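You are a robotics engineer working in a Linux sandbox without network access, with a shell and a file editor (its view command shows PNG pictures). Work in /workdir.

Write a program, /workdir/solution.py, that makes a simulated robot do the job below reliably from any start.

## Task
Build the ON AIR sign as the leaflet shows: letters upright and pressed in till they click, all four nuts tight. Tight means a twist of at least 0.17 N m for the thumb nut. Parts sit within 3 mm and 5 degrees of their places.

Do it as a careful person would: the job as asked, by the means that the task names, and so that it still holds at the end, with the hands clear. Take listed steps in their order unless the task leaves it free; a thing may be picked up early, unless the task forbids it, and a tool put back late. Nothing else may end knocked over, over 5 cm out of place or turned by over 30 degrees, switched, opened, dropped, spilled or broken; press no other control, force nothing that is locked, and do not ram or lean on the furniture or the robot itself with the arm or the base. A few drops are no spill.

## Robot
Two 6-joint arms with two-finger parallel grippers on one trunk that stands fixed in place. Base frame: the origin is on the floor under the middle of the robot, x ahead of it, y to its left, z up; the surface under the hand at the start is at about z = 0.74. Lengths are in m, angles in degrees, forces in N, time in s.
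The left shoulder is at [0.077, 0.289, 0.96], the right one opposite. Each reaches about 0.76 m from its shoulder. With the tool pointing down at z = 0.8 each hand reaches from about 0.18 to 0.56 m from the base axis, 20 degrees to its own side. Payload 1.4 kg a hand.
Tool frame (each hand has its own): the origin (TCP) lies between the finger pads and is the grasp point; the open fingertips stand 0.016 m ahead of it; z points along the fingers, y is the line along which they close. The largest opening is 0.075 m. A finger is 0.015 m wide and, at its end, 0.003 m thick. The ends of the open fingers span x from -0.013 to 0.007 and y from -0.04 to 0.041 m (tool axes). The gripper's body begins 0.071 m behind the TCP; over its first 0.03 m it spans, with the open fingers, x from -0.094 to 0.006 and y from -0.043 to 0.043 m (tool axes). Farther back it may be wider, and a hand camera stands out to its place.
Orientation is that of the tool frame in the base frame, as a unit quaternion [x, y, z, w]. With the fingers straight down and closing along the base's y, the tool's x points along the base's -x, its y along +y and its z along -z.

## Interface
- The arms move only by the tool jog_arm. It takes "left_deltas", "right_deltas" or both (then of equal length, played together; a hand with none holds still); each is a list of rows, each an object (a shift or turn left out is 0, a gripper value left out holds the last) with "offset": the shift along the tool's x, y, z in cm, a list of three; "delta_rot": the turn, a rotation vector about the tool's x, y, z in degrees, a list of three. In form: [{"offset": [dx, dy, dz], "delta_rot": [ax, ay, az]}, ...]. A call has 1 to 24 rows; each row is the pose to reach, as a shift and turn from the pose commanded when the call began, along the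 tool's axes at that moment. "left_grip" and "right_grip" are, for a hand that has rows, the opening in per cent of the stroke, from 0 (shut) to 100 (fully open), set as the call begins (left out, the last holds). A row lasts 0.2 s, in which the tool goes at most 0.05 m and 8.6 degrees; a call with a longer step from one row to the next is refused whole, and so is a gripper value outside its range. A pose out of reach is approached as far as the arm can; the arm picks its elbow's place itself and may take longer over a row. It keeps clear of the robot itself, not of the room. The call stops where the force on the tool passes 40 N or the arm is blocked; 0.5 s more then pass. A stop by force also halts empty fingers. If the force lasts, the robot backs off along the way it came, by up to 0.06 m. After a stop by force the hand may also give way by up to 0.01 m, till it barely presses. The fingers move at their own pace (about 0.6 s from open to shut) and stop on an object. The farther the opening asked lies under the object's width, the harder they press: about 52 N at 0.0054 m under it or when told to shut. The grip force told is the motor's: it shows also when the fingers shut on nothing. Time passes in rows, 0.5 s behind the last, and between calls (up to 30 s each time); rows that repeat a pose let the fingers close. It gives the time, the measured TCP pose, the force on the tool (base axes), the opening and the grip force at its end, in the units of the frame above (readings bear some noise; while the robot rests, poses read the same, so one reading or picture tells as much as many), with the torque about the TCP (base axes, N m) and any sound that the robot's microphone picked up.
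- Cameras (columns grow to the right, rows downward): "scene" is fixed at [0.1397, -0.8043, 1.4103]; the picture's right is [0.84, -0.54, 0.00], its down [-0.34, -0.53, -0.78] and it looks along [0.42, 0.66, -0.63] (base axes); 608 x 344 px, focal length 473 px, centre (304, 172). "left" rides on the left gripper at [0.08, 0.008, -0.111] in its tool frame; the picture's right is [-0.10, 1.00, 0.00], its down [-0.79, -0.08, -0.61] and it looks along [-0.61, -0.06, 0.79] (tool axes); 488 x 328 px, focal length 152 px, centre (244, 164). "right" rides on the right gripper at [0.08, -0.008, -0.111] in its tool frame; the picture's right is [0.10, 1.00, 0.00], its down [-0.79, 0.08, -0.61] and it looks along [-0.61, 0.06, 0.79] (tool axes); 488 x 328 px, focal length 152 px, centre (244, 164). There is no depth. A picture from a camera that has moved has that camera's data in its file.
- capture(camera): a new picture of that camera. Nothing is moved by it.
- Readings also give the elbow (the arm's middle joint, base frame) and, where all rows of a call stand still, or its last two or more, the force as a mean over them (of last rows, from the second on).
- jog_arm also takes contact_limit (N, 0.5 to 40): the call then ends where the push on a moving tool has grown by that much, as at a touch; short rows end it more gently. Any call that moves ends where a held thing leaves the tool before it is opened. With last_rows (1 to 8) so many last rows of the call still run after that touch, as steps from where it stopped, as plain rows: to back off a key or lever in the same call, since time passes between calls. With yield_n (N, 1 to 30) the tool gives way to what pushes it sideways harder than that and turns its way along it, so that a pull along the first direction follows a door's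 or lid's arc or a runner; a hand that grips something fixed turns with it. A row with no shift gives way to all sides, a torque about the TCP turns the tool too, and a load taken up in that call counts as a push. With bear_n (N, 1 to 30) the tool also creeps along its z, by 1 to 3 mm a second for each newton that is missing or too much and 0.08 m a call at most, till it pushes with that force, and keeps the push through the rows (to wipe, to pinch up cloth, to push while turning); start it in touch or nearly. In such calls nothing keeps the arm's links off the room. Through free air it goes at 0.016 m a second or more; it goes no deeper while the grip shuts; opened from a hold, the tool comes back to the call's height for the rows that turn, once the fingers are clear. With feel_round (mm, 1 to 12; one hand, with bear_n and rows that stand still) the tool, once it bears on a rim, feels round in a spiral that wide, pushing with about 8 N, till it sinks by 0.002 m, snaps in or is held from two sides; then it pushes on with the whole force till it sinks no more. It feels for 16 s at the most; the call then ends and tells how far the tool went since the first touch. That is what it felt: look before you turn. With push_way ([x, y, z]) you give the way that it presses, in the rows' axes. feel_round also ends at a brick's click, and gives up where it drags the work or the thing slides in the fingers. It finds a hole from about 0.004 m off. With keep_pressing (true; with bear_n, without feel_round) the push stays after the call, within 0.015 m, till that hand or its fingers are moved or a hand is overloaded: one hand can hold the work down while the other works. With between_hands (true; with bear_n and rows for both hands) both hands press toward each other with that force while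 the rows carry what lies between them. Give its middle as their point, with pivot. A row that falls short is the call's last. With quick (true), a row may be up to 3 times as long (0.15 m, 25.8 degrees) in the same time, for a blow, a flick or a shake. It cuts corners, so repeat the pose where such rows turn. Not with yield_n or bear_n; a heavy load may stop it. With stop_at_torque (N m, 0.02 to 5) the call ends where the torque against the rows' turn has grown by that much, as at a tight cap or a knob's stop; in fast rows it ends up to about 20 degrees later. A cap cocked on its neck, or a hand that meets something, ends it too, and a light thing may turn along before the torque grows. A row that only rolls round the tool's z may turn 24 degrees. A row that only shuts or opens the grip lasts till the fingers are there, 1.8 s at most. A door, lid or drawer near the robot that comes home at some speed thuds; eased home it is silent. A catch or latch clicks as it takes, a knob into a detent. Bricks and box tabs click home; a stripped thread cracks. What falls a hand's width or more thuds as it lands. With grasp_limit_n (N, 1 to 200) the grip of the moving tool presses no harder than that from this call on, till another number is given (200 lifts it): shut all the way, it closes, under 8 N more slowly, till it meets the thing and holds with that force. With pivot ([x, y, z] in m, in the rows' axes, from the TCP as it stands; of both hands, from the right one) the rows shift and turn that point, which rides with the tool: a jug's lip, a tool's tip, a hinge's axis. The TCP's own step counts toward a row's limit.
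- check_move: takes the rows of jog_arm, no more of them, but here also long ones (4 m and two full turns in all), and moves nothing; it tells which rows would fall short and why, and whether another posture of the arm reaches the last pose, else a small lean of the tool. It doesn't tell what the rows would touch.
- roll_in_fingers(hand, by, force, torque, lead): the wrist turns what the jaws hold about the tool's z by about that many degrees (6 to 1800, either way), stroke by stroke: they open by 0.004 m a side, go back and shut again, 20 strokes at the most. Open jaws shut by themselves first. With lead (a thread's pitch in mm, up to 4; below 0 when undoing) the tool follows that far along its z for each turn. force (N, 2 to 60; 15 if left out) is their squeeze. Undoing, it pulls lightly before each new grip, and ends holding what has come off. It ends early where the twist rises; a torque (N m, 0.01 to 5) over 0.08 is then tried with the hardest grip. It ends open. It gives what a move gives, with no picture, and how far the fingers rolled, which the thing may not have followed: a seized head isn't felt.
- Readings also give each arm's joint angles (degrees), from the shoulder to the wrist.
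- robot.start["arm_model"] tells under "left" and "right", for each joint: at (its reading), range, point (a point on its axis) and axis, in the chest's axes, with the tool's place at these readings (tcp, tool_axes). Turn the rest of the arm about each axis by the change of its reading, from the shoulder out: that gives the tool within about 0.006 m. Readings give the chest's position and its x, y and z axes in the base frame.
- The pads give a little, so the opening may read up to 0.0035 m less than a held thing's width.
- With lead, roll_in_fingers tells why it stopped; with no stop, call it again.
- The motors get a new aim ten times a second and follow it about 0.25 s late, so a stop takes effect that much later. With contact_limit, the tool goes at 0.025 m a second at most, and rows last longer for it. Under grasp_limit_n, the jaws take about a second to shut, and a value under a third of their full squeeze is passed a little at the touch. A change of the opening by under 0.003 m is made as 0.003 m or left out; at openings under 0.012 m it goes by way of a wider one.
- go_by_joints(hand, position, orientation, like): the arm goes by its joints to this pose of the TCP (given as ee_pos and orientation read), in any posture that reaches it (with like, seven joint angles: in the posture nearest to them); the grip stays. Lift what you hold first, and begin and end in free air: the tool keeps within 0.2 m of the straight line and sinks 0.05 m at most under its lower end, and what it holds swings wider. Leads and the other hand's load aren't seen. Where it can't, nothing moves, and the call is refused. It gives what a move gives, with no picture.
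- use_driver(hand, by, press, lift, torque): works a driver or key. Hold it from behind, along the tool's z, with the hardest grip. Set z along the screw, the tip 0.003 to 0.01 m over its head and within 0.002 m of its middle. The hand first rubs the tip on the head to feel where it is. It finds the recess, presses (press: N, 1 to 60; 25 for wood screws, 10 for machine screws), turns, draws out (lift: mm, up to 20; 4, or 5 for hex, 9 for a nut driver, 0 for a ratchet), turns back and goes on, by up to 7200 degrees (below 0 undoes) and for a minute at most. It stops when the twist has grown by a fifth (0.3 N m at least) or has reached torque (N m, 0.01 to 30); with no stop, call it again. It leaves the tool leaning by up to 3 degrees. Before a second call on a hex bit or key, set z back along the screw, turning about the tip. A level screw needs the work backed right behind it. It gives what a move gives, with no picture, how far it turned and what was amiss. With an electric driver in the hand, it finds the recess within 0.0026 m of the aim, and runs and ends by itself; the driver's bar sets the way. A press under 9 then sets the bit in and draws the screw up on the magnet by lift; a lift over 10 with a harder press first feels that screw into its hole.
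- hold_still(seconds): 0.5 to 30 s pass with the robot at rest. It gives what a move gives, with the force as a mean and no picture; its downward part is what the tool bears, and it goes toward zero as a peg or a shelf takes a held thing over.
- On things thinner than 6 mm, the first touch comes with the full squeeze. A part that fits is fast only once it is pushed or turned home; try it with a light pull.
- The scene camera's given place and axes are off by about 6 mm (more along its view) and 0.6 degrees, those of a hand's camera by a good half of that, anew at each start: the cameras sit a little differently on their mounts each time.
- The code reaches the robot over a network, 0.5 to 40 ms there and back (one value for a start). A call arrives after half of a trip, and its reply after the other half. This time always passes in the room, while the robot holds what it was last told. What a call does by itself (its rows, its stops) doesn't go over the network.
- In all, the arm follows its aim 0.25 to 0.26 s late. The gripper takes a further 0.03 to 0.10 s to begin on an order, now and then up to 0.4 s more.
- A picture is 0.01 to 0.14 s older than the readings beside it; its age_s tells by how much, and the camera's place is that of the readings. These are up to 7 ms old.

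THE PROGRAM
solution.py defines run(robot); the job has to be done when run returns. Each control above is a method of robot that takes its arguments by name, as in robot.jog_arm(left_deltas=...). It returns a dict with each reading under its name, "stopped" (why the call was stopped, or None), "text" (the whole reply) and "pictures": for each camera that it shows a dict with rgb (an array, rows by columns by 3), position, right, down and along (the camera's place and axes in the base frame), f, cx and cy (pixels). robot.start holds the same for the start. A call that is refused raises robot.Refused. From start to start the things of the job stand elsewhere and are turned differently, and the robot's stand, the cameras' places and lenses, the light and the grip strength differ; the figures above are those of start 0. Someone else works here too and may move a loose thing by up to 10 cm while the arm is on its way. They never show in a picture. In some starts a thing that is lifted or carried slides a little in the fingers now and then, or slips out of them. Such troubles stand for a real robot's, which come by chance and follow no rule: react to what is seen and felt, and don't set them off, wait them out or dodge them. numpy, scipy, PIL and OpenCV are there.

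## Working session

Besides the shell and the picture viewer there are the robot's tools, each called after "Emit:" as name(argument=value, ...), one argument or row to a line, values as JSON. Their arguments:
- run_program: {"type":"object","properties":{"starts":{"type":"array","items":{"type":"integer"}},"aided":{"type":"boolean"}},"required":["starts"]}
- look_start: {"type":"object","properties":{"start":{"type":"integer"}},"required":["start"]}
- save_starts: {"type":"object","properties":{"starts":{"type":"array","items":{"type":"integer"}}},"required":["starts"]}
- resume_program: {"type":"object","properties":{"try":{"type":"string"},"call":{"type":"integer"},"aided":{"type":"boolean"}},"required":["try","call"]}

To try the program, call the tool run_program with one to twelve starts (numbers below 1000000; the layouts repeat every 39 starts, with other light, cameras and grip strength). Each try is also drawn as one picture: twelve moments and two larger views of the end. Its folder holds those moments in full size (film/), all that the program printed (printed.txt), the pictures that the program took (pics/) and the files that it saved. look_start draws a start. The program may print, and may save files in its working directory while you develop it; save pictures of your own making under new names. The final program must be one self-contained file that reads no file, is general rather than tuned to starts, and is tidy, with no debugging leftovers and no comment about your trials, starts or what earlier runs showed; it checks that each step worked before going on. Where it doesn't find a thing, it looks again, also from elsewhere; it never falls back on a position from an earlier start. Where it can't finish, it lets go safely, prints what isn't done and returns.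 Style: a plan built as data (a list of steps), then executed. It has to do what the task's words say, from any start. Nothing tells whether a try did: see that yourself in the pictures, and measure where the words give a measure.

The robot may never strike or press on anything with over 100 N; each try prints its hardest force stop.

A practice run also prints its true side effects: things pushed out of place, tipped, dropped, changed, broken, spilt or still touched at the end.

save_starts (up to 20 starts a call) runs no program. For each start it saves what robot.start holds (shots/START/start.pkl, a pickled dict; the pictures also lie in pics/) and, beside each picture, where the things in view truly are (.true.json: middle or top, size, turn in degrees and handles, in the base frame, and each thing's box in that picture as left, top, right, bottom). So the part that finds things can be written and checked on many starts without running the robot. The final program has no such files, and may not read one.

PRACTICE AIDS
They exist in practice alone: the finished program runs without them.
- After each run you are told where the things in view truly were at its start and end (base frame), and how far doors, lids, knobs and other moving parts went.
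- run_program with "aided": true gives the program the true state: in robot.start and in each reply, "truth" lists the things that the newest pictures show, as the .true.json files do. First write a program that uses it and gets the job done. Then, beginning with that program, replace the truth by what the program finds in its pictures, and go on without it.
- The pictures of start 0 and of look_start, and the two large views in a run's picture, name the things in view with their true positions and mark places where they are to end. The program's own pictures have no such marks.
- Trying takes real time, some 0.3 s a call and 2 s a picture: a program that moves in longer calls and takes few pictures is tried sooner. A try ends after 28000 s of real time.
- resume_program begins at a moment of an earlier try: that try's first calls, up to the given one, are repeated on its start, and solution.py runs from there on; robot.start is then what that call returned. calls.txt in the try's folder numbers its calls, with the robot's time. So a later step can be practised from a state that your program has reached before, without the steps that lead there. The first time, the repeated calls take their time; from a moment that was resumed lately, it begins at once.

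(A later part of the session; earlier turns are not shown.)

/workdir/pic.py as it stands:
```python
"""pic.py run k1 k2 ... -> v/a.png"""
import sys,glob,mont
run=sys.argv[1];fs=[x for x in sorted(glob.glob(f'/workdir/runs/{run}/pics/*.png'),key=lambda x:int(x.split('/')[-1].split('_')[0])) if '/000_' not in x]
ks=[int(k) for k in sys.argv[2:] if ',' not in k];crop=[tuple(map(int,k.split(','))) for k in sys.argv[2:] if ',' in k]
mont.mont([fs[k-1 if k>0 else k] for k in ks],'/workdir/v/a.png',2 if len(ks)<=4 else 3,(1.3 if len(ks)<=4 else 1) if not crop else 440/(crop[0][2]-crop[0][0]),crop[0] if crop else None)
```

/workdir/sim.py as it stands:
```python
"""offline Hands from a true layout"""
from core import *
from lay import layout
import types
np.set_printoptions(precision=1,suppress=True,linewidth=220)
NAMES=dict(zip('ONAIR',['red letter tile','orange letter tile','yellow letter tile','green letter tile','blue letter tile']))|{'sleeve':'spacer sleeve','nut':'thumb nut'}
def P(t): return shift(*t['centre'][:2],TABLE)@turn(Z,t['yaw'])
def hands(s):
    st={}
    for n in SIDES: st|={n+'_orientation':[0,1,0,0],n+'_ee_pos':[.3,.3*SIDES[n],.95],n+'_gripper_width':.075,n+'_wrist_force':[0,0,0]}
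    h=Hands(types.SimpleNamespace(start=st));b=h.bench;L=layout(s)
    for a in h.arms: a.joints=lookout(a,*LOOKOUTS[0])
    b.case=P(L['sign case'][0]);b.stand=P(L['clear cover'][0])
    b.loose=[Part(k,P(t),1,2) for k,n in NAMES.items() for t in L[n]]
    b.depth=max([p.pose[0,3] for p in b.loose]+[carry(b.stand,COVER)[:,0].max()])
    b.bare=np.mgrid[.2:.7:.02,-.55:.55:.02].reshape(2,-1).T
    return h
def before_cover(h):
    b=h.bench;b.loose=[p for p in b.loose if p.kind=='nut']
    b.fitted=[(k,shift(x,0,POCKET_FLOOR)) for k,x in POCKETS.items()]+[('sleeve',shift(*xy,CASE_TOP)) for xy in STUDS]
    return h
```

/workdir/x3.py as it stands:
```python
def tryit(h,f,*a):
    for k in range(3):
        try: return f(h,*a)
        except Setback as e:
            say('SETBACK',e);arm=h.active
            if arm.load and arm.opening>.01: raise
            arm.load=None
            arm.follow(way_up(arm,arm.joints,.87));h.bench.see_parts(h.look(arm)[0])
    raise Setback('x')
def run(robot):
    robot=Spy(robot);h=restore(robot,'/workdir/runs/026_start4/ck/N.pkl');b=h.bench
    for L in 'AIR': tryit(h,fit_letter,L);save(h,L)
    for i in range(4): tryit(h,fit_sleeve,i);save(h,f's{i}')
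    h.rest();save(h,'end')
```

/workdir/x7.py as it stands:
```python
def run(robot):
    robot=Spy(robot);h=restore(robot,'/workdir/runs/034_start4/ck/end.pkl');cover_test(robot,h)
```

```bash
cd /workdir && R=$(ls -d runs/* | tail -1); grep -v capture $R/log.txt | cut -c1-200; tail -5 $R/printed.txt; python3 pic.py ${R#runs/} 1 3 4 7 9 12
```

```text
left [ -20.     46.      0.    -10.68  122.05 -122.05] 24
  #358 505.0 jog_ l n=16  [486.9  39.3 894.1] F [-2.7, 1.02, -0.36] w 0.0358 
LOOK case [-0.12  0.12  0.28  0.11] (0.6s)
   TRUE cover ([0.481, 0.023, 0.802], -88.0, 90, [0.748, 0.856]) case ([0.37, 0.048, 0.768], -90.0) [([0.481, 0.023, 0.752], -88.0, 0)]
  #360 507.0 jog_ l n=7  [483.8  38.1 848.8] F [-2.3, 1.3, -0.6] w 0.0358 
[1.51 0.97]
  #361 507.9 jog_ l n=1 {'grasp_limit_n': 200, 'left_grip': 0.0} [483.3  37.8 849.3] F [0.23, -0.41, 1.58] w 0.0048 
   TRUE cover ([0.482, 0.023, 0.802], -88.0, 89, [0.748, 0.856]) case ([0.37, 0.048, 0.768], -90.0) [([0.481, 0.023, 0.752], -88.0, 0)]
  #363 509.4 jog_ l n=5  [473.5  40.6 870.8] F [2.8, -2.1, -2.0] w 0.0048 
   TRUE cover ([0.472, 0.027, 0.822], -88.0, 89, [0.765, 0.879]) case ([0.37, 0.048, 0.768], -90.0) [([0.472, 0.024, 0.752], -88.0, 0)]
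  #365 513.6 jog_ l n=18  [326.4  59.8 857.8] F [-0.1, 0.7, -1.2] w 0.0048 
  #366 514.7 jog_ l n=3  [329.6  53.7 854.8] F [0.1, 2.2, -0.3] w 0.0048 
  #367 518.7 jog_ r n=17  [371.5  20.2 943.6] F [-1.51, -0.93, -0.45] w 0.023 
   TRUE cover ([0.375, 0.041, 0.831], -90.0, 156, [0.806, 0.856]) case ([0.37, 0.048, 0.768], -90.0) [([0.472, 0.024, 0.752], -88.0, 0)]
believed [377.92  43.43 829.65] 156.04861593027994
CHECKPOINT hover 368
  #369 520.0 jog_ l n=4  [327.8  58.5 843.7] F [-0.12, 0.45, -1.22] w 0.0048 
   TRUE cover ([0.373, 0.045, 0.82], -90.0, 156, [0.796, 0.844]) case ([0.37, 0.048, 0.768], -90.0) [([0.472, 0.024, 0.752], -88.0, 0)]
believed [376.26  48.8  818.53] 155.85702187769627
  #371 521.3 jog_ l n=4  [329.   53.7 840.8] F [-0.43, 0.76, -0.9] w 0.0048 
   TRUE cover ([0.375, 0.041, 0.817], -89.0, 156, [0.79, 0.844]) case ([0.37, 0.048, 0.768], -90.0) [([0.472, 0.024, 0.752], -88.0, 0)]
believed [377.73  43.81 816.1 ] 156.18991203055936
  #373 522.6 jog_ l n=4  [329.6  55.4 837.4] F [-0.13, -0.17, 0.1] w 0.0048 
   TRUE cover ([0.374, 0.042, 0.814], -90.0, 157, [0.79, 0.838]) case ([0.37, 0.048, 0.768], -90.0) [([0.472, 0.024, 0.752], -88.0, 0)]
believed [378.18  45.55 812.51] 156.20258711651366
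CHECKPOINT lean 374
[  3.4    0.04 -11.48   0.     0.     0.  ]
  #375 523.8 jog_ l n=3 {'left_grip': 31.111111111111114} [329.7  56.4 837.1] F [-1.1, 0.5, -0.4] w 0.0237 
   TRUE cover ([0.375, 0.042, 0.81], -90.0, 162, [0.791, 0.829]) case ([0.37, 0.048, 0.768], -90.0) [([0.472, 0.024, 0.752], -88.0, 0)]
  #377 524.9 jog_ l n=3 {'left_grip': 55.55555555555555} [331.4  54.8 832.9] F [0.0, 1.2, 0.2] w 0.0419 
   TRUE cover ([0.376, 0.041, 0.804], -90.0, 171, [0.794, 0.815]) case ([0.37, 0.048, 0.768], -90.0) [([0.472, 0.024, 0.752], -88.0, 0)]
  #379 526.0 jog_ l n=3 {'left_grip': 80.0} [332.4  56.5 828.3] F [-0.4, -1.4, 0.5] w 0.0598 
   TRUE cover ([0.375, 0.042, 0.799], -90.0, 180, [0.797, 0.802]) case ([0.37, 0.048, 0.768], -90.0) [([0.472, 0.024, 0.752], -88.0, 0)]
  #381 527.1 jog_ l n=3  [333.4  53.7 822.4] F [-0.5, 0.9, 1.0] w 0.0598 
   TRUE cover ([0.375, 0.042, 0.799], -90.0, 180, [0.797, 0.802]) case ([0.37, 0.048, 0.768], -90.0) [([0.472, 0.024, 0.752], -88.0, 0)]
  #383 528.2 jog_ l n=5  [316.4  57.1 823.5] F [-0.1, -0.9, -1.3] w 0.0598 left hand out of reach, approached as far as the arm can: row 3 (row 3: the arm would meet the robot's body; short by 0.004 m
   TRUE cover ([0.375, 0.042, 0.799], -90.0, 180, [0.797, 0.802]) case ([0.37, 0.048, 0.768], -90.0) [([0.472, 0.024, 0.752], -88.0, 0)]
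CHECKPOINT laid 384
```

View /workdir/v/a.png

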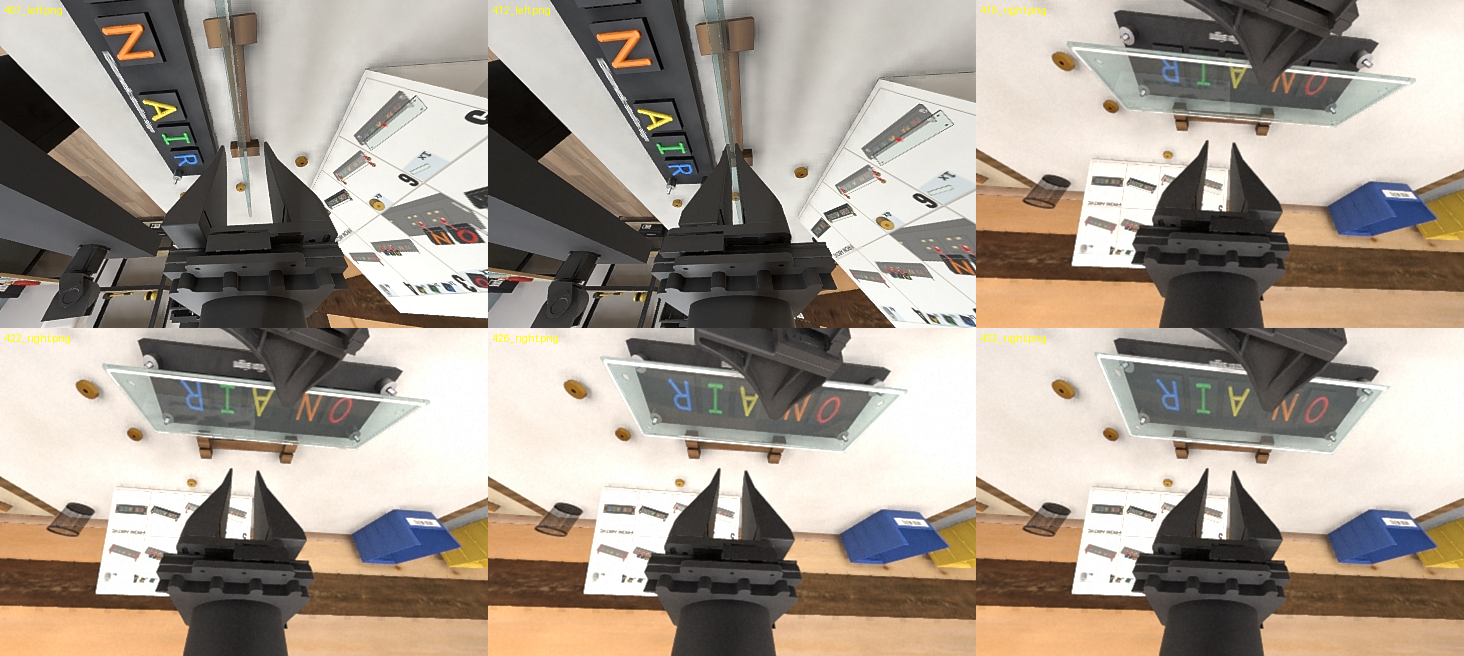

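```bash
cd /workdir; ls; wc -l src/*.py dev.py xc.py x7.py x3.py sim.py
```

```text
D.pkl
FE.pkl
S.pkl
__pycache__
a1.py
build.py
c0.py
c1.py
c2.py
c3.py
c4.py
c5.py
c6.py
c7.py
core.py
dbg.py
dev.py
e1.py
e2.py
f1.py
g0.py
g1.py
g2.py
g3.py
g4.py
g5.py
g6.py
k0.py
kin.py
lay.py
lg.sh
mkshots.py
mont.py
pic.py
pics
q1.py
q2.py
q3.py
q4.py
r1.py
r2.py
r3.py
r4.py
r5.py
rp.py
runs
s0.py
shots
sim.py
solution.py
src
start0
t1.py
t2.py
t3.py
t4.py
t5.py
t6.py
tab.py
v
x1.py
x2.py
x3.py
x4.py
x5.py
x6.py
x7.py
xc.py
xl.py
  260 src/a_geometry.py
  433 src/b_vision.py
  218 src/c_arm.py
  141 src/d_bench.py
  139 src/e_route.py
  373 src/f_hands.py
   61 src/g_cover.py
   30 src/h_steps.py
   70 dev.py
   31 xc.py
    2 x7.py
   14 x3.py
   21 sim.py
 1793 total
```

```bash
cd /workdir; cat src/a_geometry.py src/b_vision.py
```

```text
"""Builds the ON AIR sign: five letter tiles, four sleeves, the clear cover, four thumb nuts.

The hand cameras first calibrate both arms on the sign case and find the parts. Each part is then
picked, measured in the fingers, set on its place by sight and feel, and checked.
Poses are 4 x 4 matrices in the base frame; lengths are in metres and angles in degrees.
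"""
import functools
import itertools
from dataclasses import dataclass

import cv2
import numpy as np
from scipy import ndimage, spatial, special
from scipy.spatial.transform import Rotation

# ---------------------------------------------------------------------------------------------
# Poses
# ---------------------------------------------------------------------------------------------

X, Y, Z = 0, 1, 2


def turn(axis, degrees):
    """The pose (or poses) turned about one of the axes."""
    angle = np.radians(degrees)
    pose = np.zeros(np.shape(angle) + (4, 4))
    i, j = (axis + 1) % 3, (axis + 2) % 3
    pose[..., axis, axis] = pose[..., 3, 3] = 1.0
    pose[..., i, i] = pose[..., j, j] = np.cos(angle)
    pose[..., j, i], pose[..., i, j] = np.sin(angle), -np.sin(angle)
    return pose


def shift(x=0.0, y=0.0, z=0.0):
    pose = np.eye(4)
    pose[:3, 3] = x, y, z
    return pose


def frame(rotation, position):
    pose = shift(*position)
    pose[:3, :3] = rotation
    return pose


def small_motion(step):
    """The pose for three shifts followed by a rotation vector in degrees."""
    return frame(Rotation.from_rotvec(step[3:], degrees=True).as_matrix(), step[:3])


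def as_step(pose):
    """The inverse of small_motion, for one pose or several."""
    rotation = Rotation.from_matrix(pose[..., :3, :3]).as_rotvec(degrees=True)
    return np.concatenate([pose[..., :3, 3], rotation], axis=-1)


def inverse(pose):
    return np.linalg.inv(pose)


def carry(pose, points):
    """Points given in the frame of a pose (or of several), in the outer frame."""
    return np.asarray(points) @ np.swapaxes(pose[..., :3, :3], -1, -2) + (
        pose[..., None, :3, 3] if pose.ndim > 2 else pose[:3, 3])


def place_of(pose):
    return pose[..., :3, 3]


def yaw_of(pose):
    return np.degrees(np.arctan2(pose[1, 0], pose[0, 0]))


def lean_of(pose):
    """How far the z axis of a pose leans from the vertical."""
    return np.degrees(np.arccos(np.clip(pose[2, 2], -1, 1)))


def wrapped(degrees, period=360.0):
    return (degrees + period / 2) % period - period / 2


def norm(vectors):
    return np.linalg.norm(vectors, axis=-1)


def flat_gap(a, b):
    """The distance between two poses, seen from above."""
    return norm(a[:2, 3] - b[:2, 3])


def between(a, b, count):
    """Poses in even steps from a (left out) to b."""
    step = as_step(inverse(a) @ b)
    return np.array([a @ small_motion(step * (i + 1) / count) for i in range(count)])


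def box_corners(low, high):
    return np.array(list(itertools.product(*zip(low, high))), float)


def circle(radius, z, count=24):
    angle = np.linspace(0, 2 * np.pi, count, endpoint=False)
    return np.c_[radius * np.cos(angle), radius * np.sin(angle), np.full(count, z)]


def along(line, spacing):
    """Points about `spacing` apart on a polyline, and the line's direction at each."""
    points, directions = [], []
    for a, b in zip(line[:-1], line[1:]):
        count = max(1, round(norm(b - a) / spacing))
        points.append(a + np.outer((np.arange(count) + 0.5) / count, b - a))
        directions.append(np.tile((b - a) / norm(b - a), (count, 1)))
    return np.vstack(points), np.vstack(directions)


# ---------------------------------------------------------------------------------------------
# The kit. Each part's origin is under its middle; x runs along the words, y up the letters.
# ---------------------------------------------------------------------------------------------

TABLE = 0.74
CASE_TOP = 0.022
CASE = box_corners((-0.180, -0.054, 0.0043), (0.180, 0.054, CASE_TOP))
POCKET_FLOOR = 0.018
POCKETS = {"O": -0.116, "N": -0.064, "A": 0.012, "I": 0.064, "R": 0.116}
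PADS = np.array([(x, y, 0.0181) for x in (-0.00836, 0.00836) for y in (-0.0132, 0.0132)])
PAD_WIDTH = 0.008
STUDS = [(x, y) for x in (-0.162, 0.162) for y in (0.036, -0.036)]
STUD_TOP = 0.057
STUD_RADIUS = 0.003

TILE_HEIGHT = 0.014
TILE = box_corners((-0.021, -0.026, 0), (0.021, 0.026, TILE_HEIGHT))
TUBE_HEIGHT = 0.0162
TUBE_WIDTH = 0.0052
STROKES_MM = {
    "O": [[(12 * np.cos(a), 18 * np.sin(a)) for a in np.linspace(0, 2 * np.pi, 25)]],
    "N": [[(-11, -18), (-11, 18), (11, -18), (11, 18)]],
    "A": [[(-13, -18), (0, 18), (13, -18)], [(-8.5, -6), (8.5, -6)]],
    "I": [[(0, -18), (0, 18)], [(-8, 18), (8, 18)], [(-8, -18), (8, -18)]],
    "R": [[(-11, -18), (-11, 18), (2, 18), (8, 15.5), (11, 9), (8, 2), (2, -1), (-11, -1)],
          [(-1, -1), (11, -18)]],
}
STROKES = {letter: [np.c_[np.array(line) / 1000, np.full(len(line), TUBE_HEIGHT)] for line in lines]
           for letter, lines in STROKES_MM.items()}
SAME_UPSIDE_DOWN = "ONI"
LETTER_COLOURS = {"O": (0.95, 0.37, 0.37), "N": (1.05, 0.65, 0.35), "A": (1.12, 1.03, 0.42),
                  "I": (0.43, 0.87, 0.52), "R": (0.40, 0.68, 1.09)}
BRASS = (1.0, 0.65, 0.15)


@dataclass(frozen=True)
class Ring:
    """A round part with a bore; below `waist` it narrows to a collar."""
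    radius: float
    height: float
    bore: float
    waist: float = 0.0


RINGS = {"sleeve": Ring(0.009, 0.020, 0.0035), "nut": Ring(0.0123, 0.015, 0.003, 0.004)}

COVER_THICKNESS = 0.005
COVER_WEIGHT = 2.3
COVER = box_corners((-0.180, -0.054, -COVER_THICKNESS / 2), (0.180, 0.054, COVER_THICKNESS / 2))
COVER_IN_STAND = shift(z=0.062) @ turn(X, 90)
COVER_SEAT = CASE_TOP + RINGS["sleeve"].height
NUT_SEAT = COVER_SEAT + COVER_THICKNESS
STAND = box_corners((-0.102, -0.028, 0), (0.102, 0.028, 0.024))

# ---------------------------------------------------------------------------------------------
# The arms as built. Joints: base, shoulder, elbow, wrist pitch, wrist yaw, wrist roll.
# ---------------------------------------------------------------------------------------------

SIDES = {"left": 1.0, "right": -1.0}
UPPER_ARM, FOREARM, WRIST, HAND = (0, 0, 0.264), (0.245, 0, 0.06), (0, 0, -0.074), (-0.044, 0, -0.1663)
JOINT_LOW = np.array([-100.0, -88, 19, -88, 2, -118])
JOINT_HIGH = np.array([100.0, 118, 175, 88, 178, 118])
DOWN = turn(Y, 180)
FINGERTIP = 0.016
STROKE = 0.075


def foot_of(side):
    return np.array([0.06, 0.3 * side, 0.96])


def forward(side, joints):
    """The tool pose, and the places of shoulder, elbow, wrist pitch and wrist yaw."""
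    q = np.moveaxis(np.asarray(joints, float), -1, 0)
    shoulder = shift(*foot_of(side)) @ turn(Z, -side * q[0]) @ shift(0.02)
    elbow = shoulder @ turn(Y, q[1]) @ shift(*UPPER_ARM)
    pitch = elbow @ turn(Y, q[2] - 90) @ shift(*FOREARM)
    yaw = pitch @ turn(Y, q[3] - 90) @ shift(*WRIST)
    tool = yaw @ turn(X, side * (q[4] - 90)) @ turn(Z, side * q[5]) @ shift(*HAND) @ DOWN
    return tool, np.stack([place_of(link) for link in (shoulder, elbow, pitch, yaw)], axis=-2)


def backward(side, tool):
    """The joint angles for a tool pose (or several); NaN where it is out of reach."""
    wrist = tool @ DOWN @ inverse(shift(*HAND))
    x, y, z = np.moveaxis(place_of(wrist) - foot_of(side), -1, 0)
    heading = np.degrees(np.arctan2(y, x))
    local = turn(Z, -heading) @ wrist
    yaw = np.arcsin(np.clip(-local[..., 1, 2], -1, 1))
    pitch = np.arctan2(local[..., 0, 2], local[..., 2, 2])
    roll = np.arctan2(local[..., 1, 0], local[..., 1, 1])
    out, up = np.hypot(x, y) - 0.02 - WRIST[2] * np.sin(pitch), z - WRIST[2] * np.cos(pitch)
    upper, fore = norm(UPPER_ARM), norm(FOREARM)
    cosine = (out ** 2 + up ** 2 - upper ** 2 - fore ** 2) / (2 * upper * fore)
    bend = np.arccos(np.where(np.abs(cosine) < 1, cosine, np.nan))
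    shoulder = np.degrees(np.arctan2(out, up) - np.arctan2(fore * np.sin(bend), upper + fore * cosine))
    elbow = np.degrees(bend + np.arctan2(FOREARM[2], FOREARM[0]))
    return np.stack([-side * heading, shoulder, elbow, np.degrees(pitch) - shoulder - elbow + 180,
                     90 + side * np.degrees(yaw), side * np.degrees(roll)], axis=-1)


def joint_room(joints):
    """Degrees left to the nearest joint limit; negative where a pose cannot be reached."""
    room = np.minimum(joints - JOINT_LOW, JOINT_HIGH - joints).min(axis=-1)
    return np.nan_to_num(room, nan=-99.0)


def gravity_load(side, joints):
    """The torque of the arm's own weight on each joint, roughly."""
    tool, links = forward(side, joints)
    shoulder, elbow, pitch, yaw = np.moveaxis(links, -2, 0)
    middles = [(shoulder + elbow) / 2, (elbow + pitch) / 2, (pitch + yaw) / 2, yaw + 0.06 * tool[..., :3, 2]]
    weights = [11.8, 9.8, 3.9, 8.8]
    heading = turn(Z, -side * np.asarray(joints)[..., 0])
    outward, across = heading[..., :3, 0], heading[..., :3, 1]
    load = np.zeros(np.shape(joints))
    for joint, pivot in enumerate((shoulder, elbow, pitch)):
        lever = sum(w * (middle - pivot) for w, middle in zip(weights[joint:], middles[joint:]))
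        load[..., joint + 1] = (lever * outward).sum(-1)
    yaw_axis = np.cross(across, (pitch - yaw) / norm(WRIST))
    load[..., 4] = side * (np.cross(middles[3] - yaw, (0, 0, -weights[3])) * yaw_axis).sum(-1)
    return load


def camera_mount(side):
    """Where the hand camera is meant to sit in the tool frame."""
    right, down, ahead = (-0.0973 * side, 0.9953, 0), (-0.787, -0.0768 * side, -0.6122), (-0.6094, -0.0598 * side, 0.7906)
    return frame(Rotation.from_matrix(np.array([right, down, ahead]).T).as_matrix(), (0.0803, 0.0079 * side, -0.1106))


# A finger's outline in the tool frame, with y counted outward from its gripping face.
FINGER_FRONT = np.array([(5.9, 3.5, 10), (6.2, 4.7, 2), (5.2, 7.4, -9), (6.5, 8.9, -17), (6.0, 14.5, -29),
                         (6.0, 20.8, -44)]) / 1000
FINGER_BACK = np.array([(-6.3, 0.2, 14), (-11.7, 0.2, 8), (-18.4, 0.2, 0), (-29.4, 1.0, -12),
                        (-39.8, 1.7, -23.5)]) / 1000
FINGER = np.array([(-8, 0, 17), (5, 0, 17), (-8, 3, 17), (5, 3, 17), (6, 22, -43), (6, 26, -71), (6, 0, -71),
                   (-94, 0, -71), (-94, 26, -71)]) / 1000
GRIPPER_BODY = box_corners((-0.094, -0.043, -0.101), (0.007, 0.043, -0.060))


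def on_finger(points, sign, opening):
    """Points of a finger's outline in the tool frame, for the finger on one side."""
    return (points + (0, opening / 2, 0)) * (1, sign, 1)


# ---------------------------------------------------------------------------------------------
# Pictures, and fitting the outline of a known thing to them
# ---------------------------------------------------------------------------------------------

class View:
    """A hand camera's picture, white-balanced on the table, and the pose it was taken from."""

    def __init__(self, picture, camera, tool, opening, joints=None, slack=0.0):
        self.camera, self.tool, self.opening, self.joints, self.slack = camera, tool, opening, joints, slack
        self.focus = picture["f"]
        self.centre = np.array([picture["cx"], picture["cy"]]) - 0.5
        raw = np.asarray(picture["rgb"], np.float32)
        self.height, self.width = raw.shape[:2]
        self.gripper = np.zeros(raw.shape[:2], np.uint8)
        for shape in [on_finger(FINGER, sign, opening) for sign in (-1, 1)] + [GRIPPER_BODY]:
            self.blot(self.gripper, carry(tool, shape))
        self.rgb = raw / self.table_colour(raw)
        self.grey = self.rgb.mean(axis=2)

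    def table_colour(self, raw):
        grid = np.mgrid[0.2:0.72:0.01, -0.6:0.6:0.01, TABLE:TABLE + 0.001].reshape(3, -1).T
        pixels = self.project(grid)
        pixels = pixels[self.sees(pixels, self.gripper)]
        colours = self.sample(raw, pixels) if len(pixels) > 30 else raw[::4, ::4].reshape(-1, 3)
        low, high = np.percentile(colours.min(axis=1), (60, 90))
        bright = (colours.min(axis=1) >= low) & (colours.min(axis=1) <= high)
        return np.maximum(np.median(colours[bright], axis=0), 40).astype(np.float32)

    def project(self, points):
        local = (np.asarray(points) - place_of(self.camera)) @ self.camera[:3, :3]
        depth = local[..., 2:]
        pixels = np.clip(local[..., :2] / np.maximum(depth, 1e-4) * self.focus, -1e4, 1e4) + self.centre
        return np.where(depth > 0.01, pixels, -1e4)

    def on_plane(self, pixel, z):
        ray = self.camera[:3, :3] @ np.append((pixel - self.centre) / self.focus, 1)
        return place_of(self.camera) + ray * (z - self.camera[2, 3]) / ray[2]

    def sees(self, pixels, hidden, border=2):
        column, row = np.moveaxis(np.rint(pixels).astype(int), -1, 0)
        inside = (column >= border) & (column < self.width - border) & (row >= border) & (row < self.height - border)
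        return inside & (hidden[row.clip(0, self.height - 1), column.clip(0, self.width - 1)] == 0)

    def sharpness(self, point):
        """Pixels per millimetre on a level surface at a point, in the worse direction."""
        pixels = self.project(point + np.array([(0, 0, 0), (1e-3, 0, 0), (0, 1e-3, 0)]))
        return np.linalg.svd(pixels[1:] - pixels[0], compute_uv=False)[1]

    def blot(self, mask, corners, border=2):
        """Marks a convex thing in a mask."""
        pixels = self.project(corners)
        if pixels.min() > -5e3:
            hull = cv2.convexHull(np.rint(pixels).astype(np.int32))
            cv2.fillConvexPoly(mask, hull, 1)
            cv2.polylines(mask, [hull], True, 1, 2 * border + 1)

    def hiding(self, shapes):
        """The mask of what the gripper and these convex things hide."""
        mask = self.gripper.copy()
        for corners in shapes:
            self.blot(mask, corners)
        return mask

    @staticmethod
    def sample(image, pixels):
        flat = pixels.reshape(-1, 2).astype(np.float32)
        rows = np.resize(flat, (len(flat) // 1024 + 1, 1024, 2))
        values = cv2.remap(image, rows, None, cv2.INTER_CUBIC, borderMode=cv2.BORDER_REPLICATE)
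        return values.reshape((-1,) + image.shape[2:])[:len(flat)].reshape(pixels.shape[:-1] + image.shape[2:])

    def colour(self, rgb):
        """How strongly each pixel shows a colour; greys give zero."""
        direction = np.array(rgb, np.float32) - np.mean(rgb, dtype=np.float32)
        return self.rgb @ (direction / (direction @ direction))

    def tint(self):
        """The pale blue-green cast that the cover gives to what lies behind it."""
        red, green, blue = np.moveaxis(self.rgb, -1, 0)
        return (green - red) / (green + red + 0.2) * 10 * (np.abs(blue - green) < 0.1)


@dataclass
class Marks:
    """Points on lines of a thing, in its own frame. A line of no width is an edge that is bright on
    the right of its direction; one with a width is a bright stripe."""
    points: np.ndarray
    directions: np.ndarray
    image: np.ndarray
    hidden: np.ndarray
    width: float = 0.0
    contrast: float = 0.15
    noise: float = 0.5


def outline(view, pose, corners, image, hidden, spacing, **options):
< truncated lines 358-430 >
...lie on the lines in the picture."""
    pose, prior = start, inverse(covariance)
    probes = np.array([1e-5] * 3 + [1e-2] * 3)
    for reach in reaches:
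        groups = marks_at(pose, reach)
        measured = [measure(view, pose, marks, reach) for marks in groups]
        points, normals, targets, found = (np.concatenate(part) for part in zip(*measured))
        group = np.repeat(np.arange(len(groups)), [len(part[0]) for part in measured])
        noise = np.array([marks.noise for marks in groups])[group]

        def errors(at):
            return targets - (view.project(carry(at, points)) * normals).sum(axis=1)

        for scale in (reach, reach / 2, reach / 4, reach / 4):
            error = errors(pose)
            slopes = np.array([error - errors(pose @ small_motion(step)) for step in np.diag(probes)]).T / probes
            weights = found / noise ** 2 / (1 + (error / max(scale, 0.4)) ** 2) ** 2
            information = slopes.T @ (slopes * weights[:, None])
            pull = slopes.T @ (weights * error) - prior @ as_step(inverse(start) @ pose)
            pose = pose @ small_motion(np.linalg.solve(information + prior, pull))
    agreed = found & (np.abs(errors(pose)) < 0.8)
    return Fit(pose, information, np.bincount(group, minlength=len(groups)),
               np.bincount(group[agreed], minlength=len(groups)))


def fit_fingers(view, covariance):
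    """Where the fingers truly are, as seen by their own camera."""
    nothing = np.zeros_like(view.gripper)
    marks = []
    for sign in (-1, 1):
        for line, way in ((FINGER_FRONT, -sign), (FINGER_BACK, sign)):
            marks.append(Marks(*along(on_finger(line, sign, view.opening)[::way], 0.003), view.grey, nothing))
    return fit_pose(view, lambda pose, reach: marks, view.tool, covariance, (8, 4, 2, 1.5))


def fit_tile(view, letter, start, covariance, reaches=(4, 2, 1.5), body=True):
    """The first group of marks is the letter, the second the dark body against the table."""
    tubes, darkness = letter_marks(view, letter, view.gripper), -view.grey

    def marks_at(pose, reach):
        hidden = view.hiding([carry(pose, np.vstack(STROKES[letter]))])
        return [tubes] + [outline(view, pose, TILE, darkness, hidden, 0.004, contrast=0.2)] * body

    return fit_pose(view, marks_at, start, covariance, reaches)


@dataclass
class Painting:
    """A ring's fitted pose, the colours of its bore, top and wall as shares of the background's, that
    background's colour, and the share of the contrast that these four leave unexplained."""
    pose: np.ndarray
    bore: np.ndarray
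    top: np.ndarray
    wall: np.ndarray
    ground: np.ndarray
    unexplained: float


def fit_ring(view, kind, start, sigma, hidden, margin=0.005):
    """Shifts a ring until four flat colours best explain the pixels within `margin` of it. `sigma` is
    how far it may be off along its own axes. Returns None where it is hidden."""
    ring, offset = RINGS[kind], np.zeros(3)
    outer = view.project(carry(start, np.vstack([circle(ring.radius + 0.009, z, 8) for z in (0, ring.height)])))
    low, high = np.floor(outer.min(axis=0)).astype(int), np.ceil(outer.max(axis=0)).astype(int) + 1
    if (high - low).max() > 200 or not view.sees(view.project(carry(start, (0, 0, ring.height))), hidden):
        return None
    pixels = np.stack(np.meshgrid(*(np.arange(a, b) for a, b in zip(low, high))), axis=-1)
    camera, visible = inverse(start) @ view.camera, view.sees(pixels, hidden)
    rays = np.dstack([(pixels - view.centre) / view.focus, np.ones(pixels.shape[:2])]) @ camera[:3, :3].T

    def within(radius, distance):
        return special.ndtr((radius - distance) / (0.8 * np.hypot(*np.gradient(distance)) + 1e-9))

    def shares(at):
        eye = place_of(camera) - at
        top, foot = (eye[:2] + rays[..., :2] * (z - eye[2]) / rays[..., 2:] for z in (ring.height, ring.waist))
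        down = foot - top
        nearest = norm(top + down * np.clip(-(top * down).sum(-1) / ((down ** 2).sum(-1) + 1e-12), 0, 1)[..., None])
        bore, face, body = within(ring.bore, norm(top)), within(ring.radius, norm(top)), within(ring.radius, nearest)
        near = within(ring.radius + margin, nearest if margin > 0 else norm(top)) > 0.3
        return np.stack([bore, face - bore, (body - face).clip(0), 1 - body], axis=-1), near

    for _ in range(6):
        parts, near = shares(offset)
        use = near & visible
        if use.sum() < max(0.4 * near.sum(), 12):
            return None
        parts, rgb = parts[use], view.rgb[pixels[use][:, 1], pixels[use][:, 0]]
        mean = rgb.mean(axis=0)
        colours = mean + np.linalg.solve(parts.T @ parts + 0.05 * np.eye(4), parts.T @ (rgb - mean))
        error = (rgb - parts @ colours).ravel()
        slopes = np.array([((shares(offset + step)[0][use] - parts) @ colours).ravel() for step in 1e-4 * np.eye(3)]) / 1e-4
        weighted = slopes / (error ** 2 + 2 * error.var() + 1e-4) / 3
        prior = 1 / np.broadcast_to(sigma, 3) ** 2
        offset = offset + np.linalg.solve(weighted @ slopes.T + np.diag(prior), weighted @ error - prior * offset)
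    bore, top, wall = colours[:3] / np.maximum(colours[3], 0.05)
    return Painting(start @ shift(*offset), bore, top, wall, colours[3], error.var() / (rgb - mean).var())


def is_ring(kind, painting):
    """Whether a painting shows a ring of this kind against the table."""
    if painting is None or painting.ground.min() < 0.5 or np.ptp(painting.ground) > 0.13 * painting.ground.max():
        return False
    bore, top, wall = painting.bore, painting.top, painting.wall
    if kind == "nut":
        return painting.unexplained < 0.45 and 26 < hue_of(top) < 85 and np.ptp(top) > 0.22
    return painting.unexplained < 0.4 and bore.mean() < 0.75 * top.mean() and top.mean() > 0.45 and (
        np.ptp(top) < 0.3 * top.max() and (wall.mean() > 0.4 or top.mean() > 1))


def fit_case(view, start, covariance, letters, others, reaches):
    """The first group of marks is the case's outline. One for each pocket follows: its gold pads, or
    its tile if it is among `letters`. `others` are the corners of things that may hide them."""
    darkness, gold, hidden = -view.grey, view.rgb[..., 0].copy(), view.hiding(others)
    crossing = np.repeat(np.eye(3)[:2], len(PADS), axis=0)
    tubes = {letter: letter_marks(view, letter, hidden, (POCKETS[letter], 0, POCKET_FLOOR)) for letter in letters}

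    def marks_at(pose, reach):
        tiles = [carry(pose @ shift(POCKETS[letter], 0, POCKET_FLOOR), TILE) for letter in letters]
        behind = view.hiding(others + tiles)
        marks = [outline(view, pose, CASE, darkness, behind, 0.008, contrast=0.2, noise=0.7)]
        for letter, x in POCKETS.items() if reach <= 4 else ():
            pads = Marks(np.tile(PADS + (x, 0, 0), (2, 1)), crossing, gold, behind, PAD_WIDTH, noise=0.15)
            marks.append(tubes.get(letter, pads))
        return marks

    return fit_pose(view, marks_at, start, covariance, reaches)


class Plan:
    """A view redrawn from above on a level plane; rows run along x and columns along y."""

    def __init__(self, view, z, cell, low=(0.12, -0.72), high=(0.88, 0.72)):
        self.view, self.z, self.cell, self.low = view, z, cell, np.array(low)
        x, y = np.meshgrid(*(np.arange(a, b, cell, np.float32) for a, b in zip(low, high)), indexing="ij")
        self.pixels = view.project(np.stack([x, y, np.full_like(x, z)], axis=-1)).astype(np.float32)
        self.seen = view.sees(self.pixels, view.gripper)

    def draw(self, image):
        return cv2.remap(image, self.pixels, None, cv2.INTER_LINEAR, borderMode=cv2.BORDER_REPLICATE)

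    def pose(self, index, yaw=0.0):
        """The pose on the table under a cell."""
        return shift(*(self.low + self.cell * np.array(index)), TABLE) @ turn(Z, yaw)


def stencil(reach, cell, yaw=0.0):
    """The cells of a square round a thing's middle, as x and y in the thing's turned frame."""
    steps = np.arange(-round(reach / cell), round(reach / cell) + 1) * cell
    x, y = np.meshgrid(steps, steps, indexing="ij")
    c, s = np.cos(np.radians(yaw)), np.sin(np.radians(yaw))
    return c * x + s * y, c * y - s * x


def mean_under(image, mask):
    """The mean of an image under a mask, for every place of the mask."""
    return cv2.filter2D(image, -1, (mask / mask.sum()).astype(np.float32), borderType=cv2.BORDER_CONSTANT)


def find_case(view, doubt, letters=""):
    """Searches a picture for the case, a dark oblong with bright table round it. `doubt` is how far
    the camera's pose may be off, as a share of its worst."""
    plan = Plan(view, TABLE + CASE_TOP / 2, 0.006)
    dark = (np.clip((0.55 - plan.draw(view.grey)) / 0.15, -1, 1) * plan.seen).astype(np.float32)
    guesses = []
    for yaw, scale in itertools.product(range(0, 180, 5), (1 - 0.12 * doubt, 1, 1 + 0.12 * doubt)):
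        x, y = stencil(0.24, plan.cell, yaw)
        outside = np.maximum(np.abs(x) - CASE[-1, 0] * scale, np.abs(y) - CASE[-1, 1] * scale)
        score = mean_under(dark, outside < 0) - mean_under(dark, (outside > 0.006) & (outside < 0.03))
        index = np.unravel_index(score.argmax(), score.shape)
        guesses.append((score.max(), plan.pose(index, yaw)))
    pose = max(guesses, key=lambda guess: guess[0])[1]
    covariance = spread((0.02, 0.02, 0.001 + 0.03 * doubt), (0.3 + 4 * doubt, 0.3 + 4 * doubt, 5))
    fits = [fit_case(view, pose @ turn(Z, flip), covariance, letters, [], (12, 8, 5, 3, 2, 1.5)) for flip in (0, 180)]
    worse, better = sorted(fits, key=lambda fit: fit.agreed[1:].sum())
    return better if better.agreed[1:].sum() >= max(14, worse.agreed[1:].sum() + 6) and better.share() > 0.6 else None


def hue_of(rgb):
    red, green, blue = np.moveaxis(np.asarray(rgb), -1, 0)
    return np.degrees(np.arctan2(np.sqrt(3) * (green - blue), 2 * red - green - blue))


def peaks(score, least, spacing, most):
    """The cells of the highest local maxima."""
    top = (score > least) & (score >= cv2.dilate(score, np.ones((2 * spacing + 1,) * 2, np.uint8)))
    return np.argwhere(top)[np.argsort(-score[top])[:most]]


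@functools.lru_cache(None)
def letter_stencil(letter, cell, yaw):
    x, y = stencil(0.024, cell, yaw)
    strokes = np.vstack([along(line, 0.001)[0] for line in STROKES[letter]])
    gap = np.hypot(x[..., None] - strokes[:, 0], y[..., None] - strokes[:, 1]).min(axis=-1)
    return np.exp(-0.5 * (gap / (0.55 * TUBE_WIDTH)) ** 2).astype(np.float32)


def find_tiles(view, letters, hidden):
    """The tiles of these letters that lie on the table clear of `hidden`, as (letter, pose) pairs."""
    plan, found = Plan(view, TABLE + TUBE_HEIGHT, 0.002), []
    rgb, disc = plan.draw(view.rgb), np.hypot(*stencil(0.024, plan.cell)) < 0.024
    hue, vivid = hue_of(rgb), view.sees(plan.pixels, hidden) & (np.ptp(rgb, axis=2) > 0.16)
    dark = mean_under((rgb.min(axis=2) < 0.42).astype(np.float32), disc)
    for letter in letters:
        own = vivid & (np.abs(wrapped(hue - hue_of(LETTER_COLOURS[letter]))) < (40 if letter in "IR" else 16))
        share = cv2.GaussianBlur(mean_under(own.astype(np.float32), disc), (0, 0), 2)
        around = mean_under(own.astype(np.float32), np.abs(np.hypot(*stencil(0.05, plan.cell)) - 0.042) < 0.007)
        colour = np.pad(plan.draw(view.colour(LETTER_COLOURS[letter])), 20)
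        for row, column in peaks((share - 2 * around) * (dark > 0.25), 0.08, 12, 4):
            matches = np.array([cv2.matchTemplate(colour[row + 3:row + 38, column + 3:column + 38],
                                                  letter_stencil(letter, plan.cell, yaw), cv2.TM_CCOEFF_NORMED)
                                for yaw in range(0, 360, 10)])
            turns, down, across = np.unravel_index(matches.argmax(), matches.shape)
            if matches.max() > 0.62:
                guess = plan.pose((row + down - 5, column + across - 5), 10 * turns)
                fit = fit_tile(view, letter, guess, spread((0.004, 0.004, 0.001), (0.3, 0.3, 8)), (2.5, 2, 1.5))
                if fit.agreed[0] >= 0.55 * len(letter_marks(view, letter, None).points) and fit.agreed[1] >= 8:
                    found.append((letter, fit.pose))
                    break
    return found


def find_rings(view, kind, hidden):
    """The rings of a kind that stand on the table clear of `hidden`, as (kind, pose) pairs."""
    ring, found = RINGS[kind], []
    plan = Plan(view, TABLE + ring.height, 0.0015)
    radius = np.hypot(*stencil(0.024, plan.cell))
    bright = mean_under((plan.draw(view.rgb).min(axis=2) > 0.55) + np.float32(0.5) * ~plan.seen, radius > 0.016)
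    if kind == "nut":
        brass = plan.draw(view.colour(BRASS)).clip(0, 0.5)
        score = mean_under(brass, (radius > ring.bore) & (radius < ring.radius)) - mean_under(brass, radius > 0.018)
    else:
        light, radius = plan.draw(view.grey), np.hypot(*stencil(0.009, plan.cell))
        sectors = [(radius > 0.005) & (radius < 0.009) & (stencil(0.009, plan.cell, yaw)[0] > 0.005) for yaw in range(0, 360, 60)]
        score = np.min([mean_under(light, sector) for sector in sectors], axis=0) - mean_under(light, radius < 0.002)
    for index in peaks(score * view.sees(plan.pixels, hidden), 0.1 if kind == "nut" else 0.03, 8, 40):
        if view.sharpness(place_of(plan.pose(index))) > 0.22 and bright[tuple(index)] > 0.5:
            painting = fit_ring(view, kind, plan.pose(index), (0.003, 0.003, 1e-5), hidden)
            if is_ring(kind, painting) and all(flat_gap(painting.pose, other) > ring.radius for _, other in found):
                found.append((kind, painting.pose))
    return found


def fit_cover(view, start, covariance, others, reaches):
    """Fits the cover by its outline against the table."""
    shade, hidden = -view.rgb[..., 0], view.hiding(others)
    return fit_pose(view, lambda pose, reach: [outline(view, pose, COVER, shade, hidden, 0.008, contrast=0.07)],
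                    start, covariance, reaches)


def find_stand(views):
    """The pose of the stand, from where the views agree on an upright sheet of the cover's tint."""
    layers = []
    for height in (0.025, 0.05, 0.075, 0.1, 0.135):
        plans = [Plan(view, TABLE + height, 0.005) for view in views]
        votes = sum(np.clip(plan.draw(plan.view.tint()) / 0.4, 0, 1) * plan.seen for plan in plans)
        layers.append((votes / (sum(plan.seen for plan in plans) + 0.5)).astype(np.float32))
    sheet, guesses = np.mean(layers[:-1], axis=0) + np.min(layers[:-1], axis=0) - layers[-1], []
    for yaw in range(0, 180, 3):
        x, y = np.abs(stencil(0.22, plans[0].cell, yaw))
        score = mean_under(sheet, (y < 0.004) & (x < 0.18)) - 0.4 * mean_under(sheet, (y < 0.004) & (np.abs(x - 0.2) < 0.02))
        guesses.append((score.max(), plans[0].pose(np.unravel_index(score.argmax(), score.shape), yaw)))
    score, pose = max(guesses, key=lambda guess: guess[0])
    return pose if score > 0.35 else None
```

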